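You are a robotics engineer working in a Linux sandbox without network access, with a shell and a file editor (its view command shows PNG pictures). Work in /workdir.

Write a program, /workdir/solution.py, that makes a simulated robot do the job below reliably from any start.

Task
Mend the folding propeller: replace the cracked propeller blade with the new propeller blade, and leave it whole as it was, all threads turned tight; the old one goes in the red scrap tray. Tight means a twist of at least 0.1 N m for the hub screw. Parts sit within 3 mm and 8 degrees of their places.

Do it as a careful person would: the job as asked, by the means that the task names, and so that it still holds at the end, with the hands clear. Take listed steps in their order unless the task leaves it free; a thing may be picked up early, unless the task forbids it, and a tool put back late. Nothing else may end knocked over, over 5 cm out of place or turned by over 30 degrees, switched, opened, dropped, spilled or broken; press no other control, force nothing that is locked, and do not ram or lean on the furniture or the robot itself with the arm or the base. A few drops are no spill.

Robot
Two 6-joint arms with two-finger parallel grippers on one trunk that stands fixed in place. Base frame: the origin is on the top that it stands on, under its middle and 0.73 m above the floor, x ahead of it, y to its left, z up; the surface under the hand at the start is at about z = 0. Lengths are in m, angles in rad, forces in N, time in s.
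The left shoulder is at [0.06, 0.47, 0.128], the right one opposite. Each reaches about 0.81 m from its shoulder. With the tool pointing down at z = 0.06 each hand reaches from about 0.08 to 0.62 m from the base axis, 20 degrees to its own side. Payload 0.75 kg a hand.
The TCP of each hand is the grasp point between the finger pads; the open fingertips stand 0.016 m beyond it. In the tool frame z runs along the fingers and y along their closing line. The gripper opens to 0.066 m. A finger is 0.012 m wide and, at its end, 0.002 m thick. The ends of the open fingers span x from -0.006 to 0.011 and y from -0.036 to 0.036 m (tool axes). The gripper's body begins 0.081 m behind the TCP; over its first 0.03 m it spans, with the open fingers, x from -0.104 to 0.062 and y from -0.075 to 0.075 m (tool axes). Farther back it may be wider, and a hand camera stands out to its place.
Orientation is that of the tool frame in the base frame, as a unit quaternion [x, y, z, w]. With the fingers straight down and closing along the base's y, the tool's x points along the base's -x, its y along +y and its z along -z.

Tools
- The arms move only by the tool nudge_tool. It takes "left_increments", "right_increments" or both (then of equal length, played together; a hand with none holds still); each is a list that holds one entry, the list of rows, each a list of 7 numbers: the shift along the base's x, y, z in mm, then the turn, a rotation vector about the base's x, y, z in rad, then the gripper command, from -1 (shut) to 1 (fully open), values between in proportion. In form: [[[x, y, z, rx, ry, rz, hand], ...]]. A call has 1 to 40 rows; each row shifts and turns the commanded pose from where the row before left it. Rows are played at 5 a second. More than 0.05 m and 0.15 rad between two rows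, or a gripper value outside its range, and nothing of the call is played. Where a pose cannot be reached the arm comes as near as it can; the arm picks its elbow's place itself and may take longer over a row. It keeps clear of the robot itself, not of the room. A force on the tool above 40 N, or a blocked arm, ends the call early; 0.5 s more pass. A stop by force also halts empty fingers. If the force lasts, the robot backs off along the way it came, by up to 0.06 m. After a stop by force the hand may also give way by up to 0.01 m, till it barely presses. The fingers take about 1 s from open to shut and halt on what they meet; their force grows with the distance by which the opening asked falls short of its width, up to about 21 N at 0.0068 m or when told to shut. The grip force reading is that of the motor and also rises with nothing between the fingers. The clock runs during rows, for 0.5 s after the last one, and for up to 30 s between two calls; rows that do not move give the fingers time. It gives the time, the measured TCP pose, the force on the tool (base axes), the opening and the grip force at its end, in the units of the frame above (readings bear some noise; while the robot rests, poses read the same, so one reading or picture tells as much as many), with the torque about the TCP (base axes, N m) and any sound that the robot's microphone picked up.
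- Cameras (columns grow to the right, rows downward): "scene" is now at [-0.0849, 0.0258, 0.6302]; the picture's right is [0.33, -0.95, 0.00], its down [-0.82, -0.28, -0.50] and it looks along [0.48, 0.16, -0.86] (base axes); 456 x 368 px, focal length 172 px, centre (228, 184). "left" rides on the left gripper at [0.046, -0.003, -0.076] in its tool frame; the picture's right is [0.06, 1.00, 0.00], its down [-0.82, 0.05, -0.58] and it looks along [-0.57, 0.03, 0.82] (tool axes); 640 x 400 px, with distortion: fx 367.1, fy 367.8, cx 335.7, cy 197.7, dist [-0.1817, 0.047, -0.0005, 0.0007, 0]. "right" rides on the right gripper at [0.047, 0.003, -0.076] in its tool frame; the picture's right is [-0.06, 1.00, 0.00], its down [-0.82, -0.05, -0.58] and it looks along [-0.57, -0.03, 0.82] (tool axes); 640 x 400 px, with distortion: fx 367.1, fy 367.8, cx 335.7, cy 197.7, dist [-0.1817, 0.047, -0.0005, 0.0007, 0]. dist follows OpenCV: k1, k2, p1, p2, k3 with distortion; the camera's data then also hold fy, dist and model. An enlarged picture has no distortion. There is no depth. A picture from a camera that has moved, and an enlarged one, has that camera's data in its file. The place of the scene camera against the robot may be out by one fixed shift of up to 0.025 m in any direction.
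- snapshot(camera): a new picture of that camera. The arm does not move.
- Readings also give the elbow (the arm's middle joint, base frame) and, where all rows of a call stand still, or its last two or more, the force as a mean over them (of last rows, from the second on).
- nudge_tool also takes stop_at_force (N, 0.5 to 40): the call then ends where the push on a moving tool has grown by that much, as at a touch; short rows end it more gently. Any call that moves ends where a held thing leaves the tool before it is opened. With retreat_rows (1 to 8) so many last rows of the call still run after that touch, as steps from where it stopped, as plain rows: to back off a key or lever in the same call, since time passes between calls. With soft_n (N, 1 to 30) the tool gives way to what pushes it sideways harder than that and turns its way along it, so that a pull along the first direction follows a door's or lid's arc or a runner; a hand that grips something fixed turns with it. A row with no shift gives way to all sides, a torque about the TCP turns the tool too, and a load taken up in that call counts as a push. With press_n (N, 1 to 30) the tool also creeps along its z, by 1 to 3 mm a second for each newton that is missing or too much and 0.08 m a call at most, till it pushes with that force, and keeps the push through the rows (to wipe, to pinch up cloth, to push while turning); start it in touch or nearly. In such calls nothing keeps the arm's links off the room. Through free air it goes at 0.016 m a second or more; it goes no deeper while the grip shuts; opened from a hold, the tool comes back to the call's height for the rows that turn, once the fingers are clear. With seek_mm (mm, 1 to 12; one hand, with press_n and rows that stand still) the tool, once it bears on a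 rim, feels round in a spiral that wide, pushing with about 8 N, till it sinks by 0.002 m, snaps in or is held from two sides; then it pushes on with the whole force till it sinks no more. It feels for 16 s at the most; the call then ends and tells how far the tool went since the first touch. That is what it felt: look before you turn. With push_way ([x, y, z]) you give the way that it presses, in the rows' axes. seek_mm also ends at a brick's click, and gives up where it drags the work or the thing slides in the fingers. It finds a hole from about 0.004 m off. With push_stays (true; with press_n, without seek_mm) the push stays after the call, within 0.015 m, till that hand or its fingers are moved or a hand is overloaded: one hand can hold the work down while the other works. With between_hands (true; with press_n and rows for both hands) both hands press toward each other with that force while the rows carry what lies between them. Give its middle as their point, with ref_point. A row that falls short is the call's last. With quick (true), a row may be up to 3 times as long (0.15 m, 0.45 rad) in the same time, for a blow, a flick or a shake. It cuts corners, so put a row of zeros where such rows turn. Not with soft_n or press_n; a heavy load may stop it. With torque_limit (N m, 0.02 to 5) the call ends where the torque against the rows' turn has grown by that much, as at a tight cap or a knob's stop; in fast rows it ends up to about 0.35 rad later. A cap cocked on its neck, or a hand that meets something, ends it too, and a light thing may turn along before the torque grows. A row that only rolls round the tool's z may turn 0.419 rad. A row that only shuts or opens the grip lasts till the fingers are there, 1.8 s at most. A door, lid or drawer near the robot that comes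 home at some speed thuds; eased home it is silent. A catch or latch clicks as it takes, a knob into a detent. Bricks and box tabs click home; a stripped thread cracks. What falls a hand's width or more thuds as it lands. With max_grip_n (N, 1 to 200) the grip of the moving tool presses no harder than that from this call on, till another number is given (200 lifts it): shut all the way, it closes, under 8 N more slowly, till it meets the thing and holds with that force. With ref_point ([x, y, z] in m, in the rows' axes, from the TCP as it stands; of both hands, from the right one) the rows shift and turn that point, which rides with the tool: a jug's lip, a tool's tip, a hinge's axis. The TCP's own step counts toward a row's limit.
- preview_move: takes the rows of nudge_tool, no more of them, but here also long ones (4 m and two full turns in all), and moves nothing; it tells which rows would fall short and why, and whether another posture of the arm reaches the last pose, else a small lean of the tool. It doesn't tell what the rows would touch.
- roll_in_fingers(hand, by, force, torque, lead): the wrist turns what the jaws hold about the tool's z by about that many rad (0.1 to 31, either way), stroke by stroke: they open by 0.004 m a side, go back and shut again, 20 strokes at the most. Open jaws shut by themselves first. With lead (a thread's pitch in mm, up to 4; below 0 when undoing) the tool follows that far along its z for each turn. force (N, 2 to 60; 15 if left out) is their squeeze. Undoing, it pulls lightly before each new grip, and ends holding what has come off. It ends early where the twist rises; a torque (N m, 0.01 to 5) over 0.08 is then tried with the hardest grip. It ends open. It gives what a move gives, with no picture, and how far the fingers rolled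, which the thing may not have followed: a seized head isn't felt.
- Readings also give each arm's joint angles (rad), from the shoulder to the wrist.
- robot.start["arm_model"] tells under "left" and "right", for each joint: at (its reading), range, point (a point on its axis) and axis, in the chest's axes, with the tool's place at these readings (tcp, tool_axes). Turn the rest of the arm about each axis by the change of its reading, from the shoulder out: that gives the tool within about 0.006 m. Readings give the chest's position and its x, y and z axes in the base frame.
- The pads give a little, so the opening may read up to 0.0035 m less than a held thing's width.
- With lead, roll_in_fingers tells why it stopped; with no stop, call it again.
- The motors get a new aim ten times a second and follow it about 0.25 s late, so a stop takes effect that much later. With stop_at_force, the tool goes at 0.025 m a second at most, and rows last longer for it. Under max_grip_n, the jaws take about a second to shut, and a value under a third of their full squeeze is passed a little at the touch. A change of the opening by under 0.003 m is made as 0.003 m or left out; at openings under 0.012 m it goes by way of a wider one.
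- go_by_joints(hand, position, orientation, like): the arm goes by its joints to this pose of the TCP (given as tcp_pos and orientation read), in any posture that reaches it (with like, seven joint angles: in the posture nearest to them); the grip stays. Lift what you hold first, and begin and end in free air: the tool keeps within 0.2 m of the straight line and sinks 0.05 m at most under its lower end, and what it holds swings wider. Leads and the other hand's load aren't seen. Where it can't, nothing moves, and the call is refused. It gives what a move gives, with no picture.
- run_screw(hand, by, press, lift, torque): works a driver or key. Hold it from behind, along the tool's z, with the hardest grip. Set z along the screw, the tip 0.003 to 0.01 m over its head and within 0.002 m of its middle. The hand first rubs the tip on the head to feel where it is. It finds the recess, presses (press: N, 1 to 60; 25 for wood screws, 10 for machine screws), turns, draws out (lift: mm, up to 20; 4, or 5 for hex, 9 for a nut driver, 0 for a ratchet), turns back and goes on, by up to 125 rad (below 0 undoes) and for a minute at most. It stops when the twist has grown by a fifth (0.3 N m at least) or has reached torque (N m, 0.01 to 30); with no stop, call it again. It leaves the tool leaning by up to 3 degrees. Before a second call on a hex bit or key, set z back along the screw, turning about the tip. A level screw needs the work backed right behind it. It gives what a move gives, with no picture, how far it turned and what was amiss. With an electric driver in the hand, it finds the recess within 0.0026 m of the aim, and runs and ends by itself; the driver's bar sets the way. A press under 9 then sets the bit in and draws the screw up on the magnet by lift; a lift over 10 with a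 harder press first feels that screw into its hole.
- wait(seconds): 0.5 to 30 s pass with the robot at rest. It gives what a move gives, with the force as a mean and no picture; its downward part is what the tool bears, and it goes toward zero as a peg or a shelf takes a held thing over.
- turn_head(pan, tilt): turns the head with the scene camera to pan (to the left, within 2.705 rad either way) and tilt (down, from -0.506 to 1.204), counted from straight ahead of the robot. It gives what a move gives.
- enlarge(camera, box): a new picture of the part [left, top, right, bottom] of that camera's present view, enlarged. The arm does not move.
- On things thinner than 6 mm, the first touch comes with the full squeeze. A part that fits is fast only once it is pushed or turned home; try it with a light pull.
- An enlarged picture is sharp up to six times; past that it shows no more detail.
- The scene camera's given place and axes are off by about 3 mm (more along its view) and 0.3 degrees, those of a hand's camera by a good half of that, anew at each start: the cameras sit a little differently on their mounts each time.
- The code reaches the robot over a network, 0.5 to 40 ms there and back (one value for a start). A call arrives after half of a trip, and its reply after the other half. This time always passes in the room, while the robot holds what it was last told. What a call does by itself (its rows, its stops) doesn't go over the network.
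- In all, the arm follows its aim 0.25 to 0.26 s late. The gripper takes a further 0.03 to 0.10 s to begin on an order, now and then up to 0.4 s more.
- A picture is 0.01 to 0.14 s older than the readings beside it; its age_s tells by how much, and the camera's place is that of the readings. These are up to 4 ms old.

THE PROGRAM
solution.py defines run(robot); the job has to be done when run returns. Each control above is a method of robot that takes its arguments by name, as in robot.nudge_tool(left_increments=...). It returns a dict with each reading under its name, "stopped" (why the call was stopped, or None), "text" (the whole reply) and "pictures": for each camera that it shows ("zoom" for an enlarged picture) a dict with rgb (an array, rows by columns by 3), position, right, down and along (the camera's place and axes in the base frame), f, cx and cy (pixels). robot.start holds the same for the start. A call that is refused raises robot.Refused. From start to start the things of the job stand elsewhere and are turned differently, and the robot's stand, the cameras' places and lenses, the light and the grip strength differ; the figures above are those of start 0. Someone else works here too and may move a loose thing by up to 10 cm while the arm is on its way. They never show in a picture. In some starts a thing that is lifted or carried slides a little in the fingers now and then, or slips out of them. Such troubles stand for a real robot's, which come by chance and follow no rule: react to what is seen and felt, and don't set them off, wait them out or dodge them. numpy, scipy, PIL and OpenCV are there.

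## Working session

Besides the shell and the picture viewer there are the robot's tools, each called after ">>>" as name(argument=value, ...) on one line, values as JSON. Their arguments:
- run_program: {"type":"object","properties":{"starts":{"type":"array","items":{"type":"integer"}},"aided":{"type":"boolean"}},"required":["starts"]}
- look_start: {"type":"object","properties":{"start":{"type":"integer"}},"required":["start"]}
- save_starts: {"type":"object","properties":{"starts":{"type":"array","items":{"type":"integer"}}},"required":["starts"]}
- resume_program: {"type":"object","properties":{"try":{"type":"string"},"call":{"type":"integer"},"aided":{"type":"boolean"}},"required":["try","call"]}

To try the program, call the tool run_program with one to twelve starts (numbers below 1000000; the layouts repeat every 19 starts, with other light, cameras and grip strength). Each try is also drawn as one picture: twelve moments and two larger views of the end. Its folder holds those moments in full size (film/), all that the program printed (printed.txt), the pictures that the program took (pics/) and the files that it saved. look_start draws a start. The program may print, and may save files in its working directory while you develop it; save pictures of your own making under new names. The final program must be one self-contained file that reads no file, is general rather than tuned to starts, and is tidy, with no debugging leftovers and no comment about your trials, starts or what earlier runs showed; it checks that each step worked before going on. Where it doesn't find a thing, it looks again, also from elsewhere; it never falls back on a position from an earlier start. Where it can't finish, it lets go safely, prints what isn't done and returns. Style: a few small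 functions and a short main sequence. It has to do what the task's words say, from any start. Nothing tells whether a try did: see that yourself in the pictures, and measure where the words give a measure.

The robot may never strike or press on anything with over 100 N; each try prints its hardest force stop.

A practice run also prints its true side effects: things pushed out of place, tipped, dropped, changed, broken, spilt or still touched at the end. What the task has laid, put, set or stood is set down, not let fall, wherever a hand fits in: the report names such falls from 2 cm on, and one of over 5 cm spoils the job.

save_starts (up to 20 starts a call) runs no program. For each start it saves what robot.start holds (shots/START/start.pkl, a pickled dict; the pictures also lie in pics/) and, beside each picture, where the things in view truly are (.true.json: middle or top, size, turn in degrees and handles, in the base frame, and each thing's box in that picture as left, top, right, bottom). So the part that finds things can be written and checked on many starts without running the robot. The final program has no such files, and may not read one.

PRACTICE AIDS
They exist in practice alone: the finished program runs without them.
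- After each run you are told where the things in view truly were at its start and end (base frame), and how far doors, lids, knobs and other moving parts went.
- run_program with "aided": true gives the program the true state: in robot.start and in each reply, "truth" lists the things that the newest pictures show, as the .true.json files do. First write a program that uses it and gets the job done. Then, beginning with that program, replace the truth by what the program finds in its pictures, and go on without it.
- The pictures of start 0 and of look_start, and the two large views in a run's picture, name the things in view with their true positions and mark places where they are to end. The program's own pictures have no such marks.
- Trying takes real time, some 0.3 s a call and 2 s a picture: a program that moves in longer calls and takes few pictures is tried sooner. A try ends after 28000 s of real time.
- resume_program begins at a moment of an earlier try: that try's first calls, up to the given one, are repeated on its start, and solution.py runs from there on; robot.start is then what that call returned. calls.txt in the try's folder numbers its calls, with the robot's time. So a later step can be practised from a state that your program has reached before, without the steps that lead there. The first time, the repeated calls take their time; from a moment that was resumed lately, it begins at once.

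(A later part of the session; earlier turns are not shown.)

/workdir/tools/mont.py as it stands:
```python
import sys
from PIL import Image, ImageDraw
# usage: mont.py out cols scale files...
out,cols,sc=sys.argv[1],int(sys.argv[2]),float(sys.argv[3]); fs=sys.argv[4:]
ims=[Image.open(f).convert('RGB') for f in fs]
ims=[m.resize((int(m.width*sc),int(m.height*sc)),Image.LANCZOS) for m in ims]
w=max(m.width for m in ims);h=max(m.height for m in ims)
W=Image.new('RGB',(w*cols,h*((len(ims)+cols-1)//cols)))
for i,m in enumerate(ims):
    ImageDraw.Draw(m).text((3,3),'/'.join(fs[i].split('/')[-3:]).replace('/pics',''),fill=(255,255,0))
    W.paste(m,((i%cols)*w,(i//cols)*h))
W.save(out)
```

```bash
cd /workdir; cut -c1-150 runs/067_start10/log.txt | tail -n +8
```

```text
shut r t420 [ 1.6 -2.5  1.8 -0.2 -0.1 -0. ] F [0.2 0.3 0.4] gap 23.1  
up r t422 [ 311.2 -123.7  103.9   -0.3   -0.6  -90. ] F [-0.5  0.3 -7.6] gap 23.1  
[([303, -197, 88], -91, 0)]
  fit6 cracked blade True 61 137 rel [ 0.5 -0.6  0.5  1.1 -0.1  0.1] at [ 307.7 -122.4  108.5    0.9    0.5  -89.9]
[([165, 66, 5], 134, 0)]
  fit9 cracked blade True 80 84 rel [ 2.8  6.9 -0.7 -0.2 -0.6  1.2] at [226.5   6.4   0.1   0.   -0.  133.4]
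agrees True True
  fit10 cracked blade True 95 110 rel [ 1.1  0.2 -2.1  0.2  0.1  0.1] at [226.5   6.1   0.1   0.   -0.  133.4]
agrees True True
  fit11 cracked blade True 113 151 rel [ 0.9  0.  -0.9  0.2  0.   0.1] at [226.3   5.9   0.1   0.   -0.  133.4]
  fit12 cracked blade True 110 158 rel [ 0.2  0.2 -0.5  0.1  0.   0. ] at [226.3   6.    0.1   0.   -0.  133.4]
at l t456 [-0.1 -0.9  1.9 -0.3 -0.1  0.3] F [-1.7  1.5  4.3] gap 43.9  
shut l t462 [-0.2 -3.3  5.2 -1.  -0.5 -0. ] F [-1.6  3.6  8.2] gap 9.9  
  fit13 cracked blade False 6 77 rel [-0.1  0.   0.   0.   0.   0. ] at [226.    6.   25.    0.4  -0.3 133.5]
False [([176, 75, 5], 134, 0)]
  fit14 scrap tray True 56 56 rel [ 5.2  2.1  2.7 -0.5  0.5  0.5] at [430.4 117.8  -0.5   0.    0.   90.5]
[([176, 75, 5], 134, 0)]
  fit15 new blade True 80 100 rel [-1.8  0.4 -0.2  0.  -0.2 -0.1] at [209.9 108.   -0.    0.   -0.   71.2]
agrees True True
  fit16 new blade True 77 126 rel [-0.1 -0.2 -0.1  0.1 -0.   0. ] at [209.9 108.1  -0.   -0.    0.   71.2]
agrees True True
  fit17 new blade True 90 144 rel [-0.3 -1.3 -0.5  0.   0.  -0.1] at [209.6 107.8  -0.    0.    0.   71.2]
  fit18 new blade True 90 124 rel [ 0.  -0.1  0.1 -0.   0.   0. ] at [209.6 107.8  -0.    0.   -0.   71.2]
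at l t492 [-0.1 -0.2  0.5 -0.1  0.3 -0. ] F [ 0.3 -2.1  4.9] gap 36.0  
shut l t493 [-0.1 -0.4  0.4 -0.2  0.3 -0. ] F [ 0.7 -1.8  7.7] gap 23.1  
  fit19 new blade True 77 128 rel [ 0.1  0.3 -0.1 -0.5  0.4 -0.5] at [210.4 108.8  28.4   0.8  -0.6  71.8]
True
  fit20 new blade True 41 104 rel [ 1.8 -1.3  0.3  0.2 -0.2  0.6] at [228.1   1.5  -0.   -0.    0.  134.8]
agrees True False
  fit21 new blade True 43 125 rel [-0.1 -0.9  0.   0.1 -0.   0.2] at [228.3   1.5  -0.   -0.    0.  134.7]
agrees True True
  fit22 new blade True 45 142 rel [ 0.3 -0.5  0.3  0.   0.   0.1] at [228.3   1.4  -0.   -0.    0.  134.6]
  fit23 new blade True 42 126 rel [-0.4  0.5 -0.2  0.  -0.  -0.1] at [228.3   1.7  -0.   -0.    0.  134.7]
at r t533 [ 2.   1.2  5.4  0.9 -0.3 -0.5] F [ 0.5 -1.8 14.1] gap 35.1  
shut r t535 [ 0.6  3.   8.5  1.2 -0.5  0.1] F [-1.3 -5.7 17.1] gap 17.0  
  fit24 new blade False 18 79 rel [ 0.  0.  0. -0. -0. -0.] at [222.2   2.9  15.7   0.2   1.9 135.2]
False [([305, -4, 67], 90, 0), ([160, 60, 29], 136, 90), ([177, 79, 5], 134, 0)]
  fit25 new blade True 14 55 rel [-1.5 -0.3 -0.2 -0.   0.   0. ] at [ 308.9 -121.7   99.3    0.2   -0.3  -90.2]
  fit26 jig True 113 175 rel [-0.2 -1.   2.  -0.2 -0.1 -0.1] at [ 312.7 -103.6    0.3    0.1   -0.2    0. ]
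  fit27 new blade False 4 116 rel [-0.  0.  0. -0. -0. -0.] at [ 308.9 -121.8  100.9    0.4   -0.2  -90.2]
  fit28 jig True 12 41 rel [ 0.4 -0.  -0.1 -0.   0.5 -0.4] at [ 312.7 -103.7    0.3    0.1   -0.2    0. ]
  fit29 new blade False 7 54 rel [-0. -0. -0. -0.  0.  0.] at [ 312.7 -122.2   79.1    0.4    0.   -89.8]
  fit30 jig True 138 196 rel [-0.   0.2  0.2 -0.   0.  -0. ] at [ 312.7 -103.7    0.3    0.1   -0.2    0. ]
  fit31 new blade False 11 116 rel [-0.  0.  0. -0. -0. -0.] at [ 312.9 -122.    78.8    0.4    0.1  -89.7]
  fit32 jig True 38 75 rel [-0.8  0.   0.2  0.  -0.6  0.4] at [ 312.7 -103.7    0.3    0.1   -0.2    0. ]
trimmed r t553 [ 1.4  0.4  2.8 -0.8  0.   0. ] F [-2.  -6.8 16.8] gap 9.4  
in r t555 [ 1.2  3.8 12.8  0.8 -0.1  0.2] F [ 6.9  5.5 37.6] gap 9.5  
  fit33 new blade False 7 54 rel [-0.  0.  0. -0. -0. -0.] at [ 311.8 -118.    75.3    1.    -0.1  -89.6]
  fit34 jig True 143 198 rel [ 0.2  0.3 -1.2  0.2  0.1  0. ] at [ 312.7 -103.6    0.3    0.1   -0.2    0. ]
  fit35 new blade True 22 123 rel [ 0.   0.1 -0.2 -0.9 -0.2  0.3] at [ 311.6 -118.2   74.3    0.    -0.8  -89.9]
  fit36 jig True 43 68 rel [-0.3 -0.2 -0.   0.1 -0.1  0.1] at [ 312.6 -103.6    0.3    0.1   -0.2   -0. ]
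trimmed r t560 [-1.7  0.4 -0.7 -0.7  0.8 -0. ] F [ 7.1 13.1 11.8] gap 9.5  
in r t562 [-2.2 -0.5 12.   0.2 -0.3  0.2] F [ 3.4  7.9 26.6] gap 9.5  
  fit37 new blade False 3 54 rel [-0. -0. -0.  0.  0. -0.] at [ 308.6 -122.3   74.4   -0.3   -0.3  -89.6]
  fit38 jig True 179 200 rel [-0.1  0.  -1.   0.1  0.  -0. ] at [ 312.6 -103.6    0.3    0.1   -0.2   -0. ]
  fit39 new blade False 11 123 rel [-0. -0.  0.  0. -0.  0.] at [ 308.7 -122.7   73.7   -0.5   -0.4  -89.6]
  fit40 jig True 27 57 rel [-0.2 -0.  -0.   0.  -0.1  0. ] at [ 312.6 -103.6    0.3    0.1   -0.2   -0. ]
trimmed r t568 [ 3.6 -3.1 -1.5 -0.5  0.  -0.4] F [6.7 6.5 5.2] gap 9.5  
in r t569 [ 3.6 -3.3 11.3  0.  -0.5 -0.4] F [ 3.  -1.1 29.8] gap 9.5  
  fit41 new blade True 12 54 rel [-0.  0. -0.  0.  0. -0.] at [ 312.1 -124.2   73.7    0.4   -0.4  -90. ]
  fit42 jig True 170 198 rel [-0.4  0.3 -0.1 -0.  -0.  -0.1] at [ 312.6 -103.6    0.3    0.1   -0.2   -0. ]
  fit43 new blade False 15 123 rel [-0. -0.  0.  0. -0.  0.] at [ 311.2 -123.6   73.5    0.4   -0.3  -89.8]
  fit44 jig True 50 67 rel [-0.  -0.4  0.   0.1 -0.   0. ] at [ 312.6 -103.6    0.3    0.1   -0.2   -0. ]
trimmed r t575 [ 0.2 -0.  -0.5  0.   0.2 -0.3] F [-3.2 -4.4 -4.1] gap 9.5  
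in r t577 [ 0.8  0.4 11.1  0.5 -0.3 -0.2] F [ 1.1 -0.1 21.5] gap 9.5  
  fit45 new blade False 4 54 rel [-0. -0. -0. -0. -0.  0.] at [ 309.6 -122.2   76.3    0.1   -0.4  -89.7]
  fit46 jig True 175 199 rel [ 0.1  0.1 -0.3  0.   0.   0. ] at [ 312.6 -103.6    0.3    0.1   -0.2   -0. ]
  fit47 new blade False 9 123 rel [ 0.  0.  0. -0. -0.  0.] at [ 309.5 -122.2   76.2    0.    -0.4  -89.7]
  fit48 jig True 32 59 rel [-0.  -0.3  0.   0.1 -0.   0. ] at [ 312.6 -103.6    0.3    0.1   -0.2   -0. ]
trimmed r t582 [-0.9 -0.6 -0.8 -0.5  0.2  0.1] F [-0.8  0.  -5.7] gap 9.5  
in r t584 [-0.   0.3 11.3  0.6 -0.3 -0.1] F [ 1.4  2.3 16.5] gap 9.5  
False
[([305, -4, 67], 90, 0), ([291, -194, 67], -78, 0), ([177, 79, 5], 134, 0)]
```

```bash
cd /workdir/runs/067_start10; python3 ../../tools/mont.py /tmp/m.png 3 0.8 v007* v008* v009* v011* v012* v013* v017* v018* v019*
```

```text
(no output)
```

View /tmp/m.png

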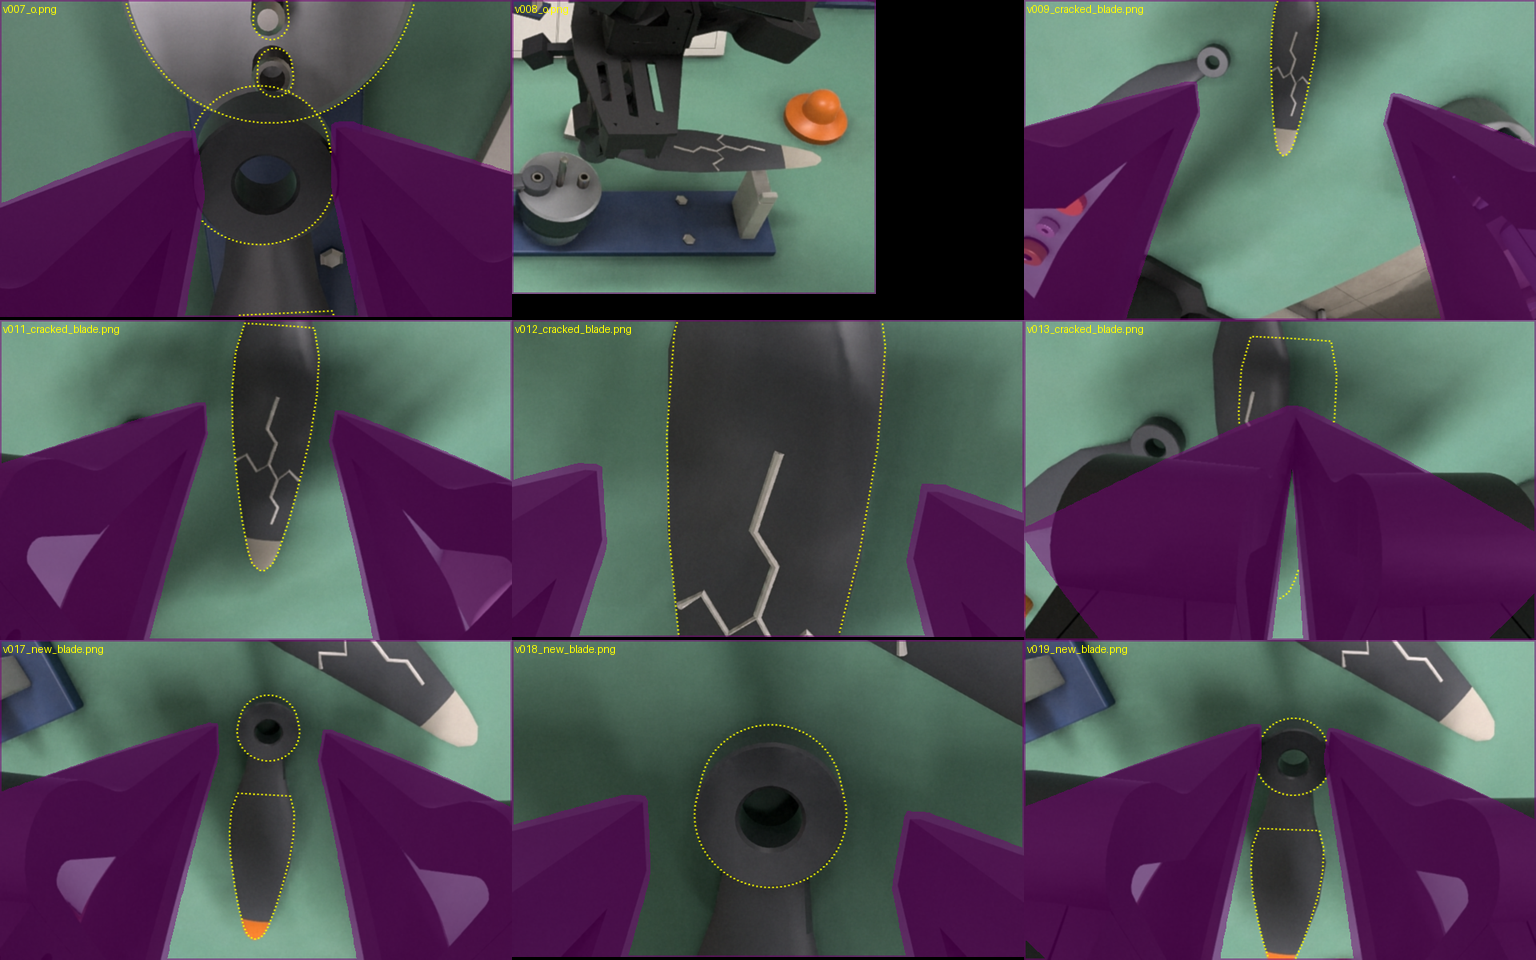

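```bash
cd /workdir/runs/067_start10; python3 ../../tools/mont.py /tmp/m.png 3 0.8 v001* v003* v014* v026* v028* v038*
```

```text
(no output)
```

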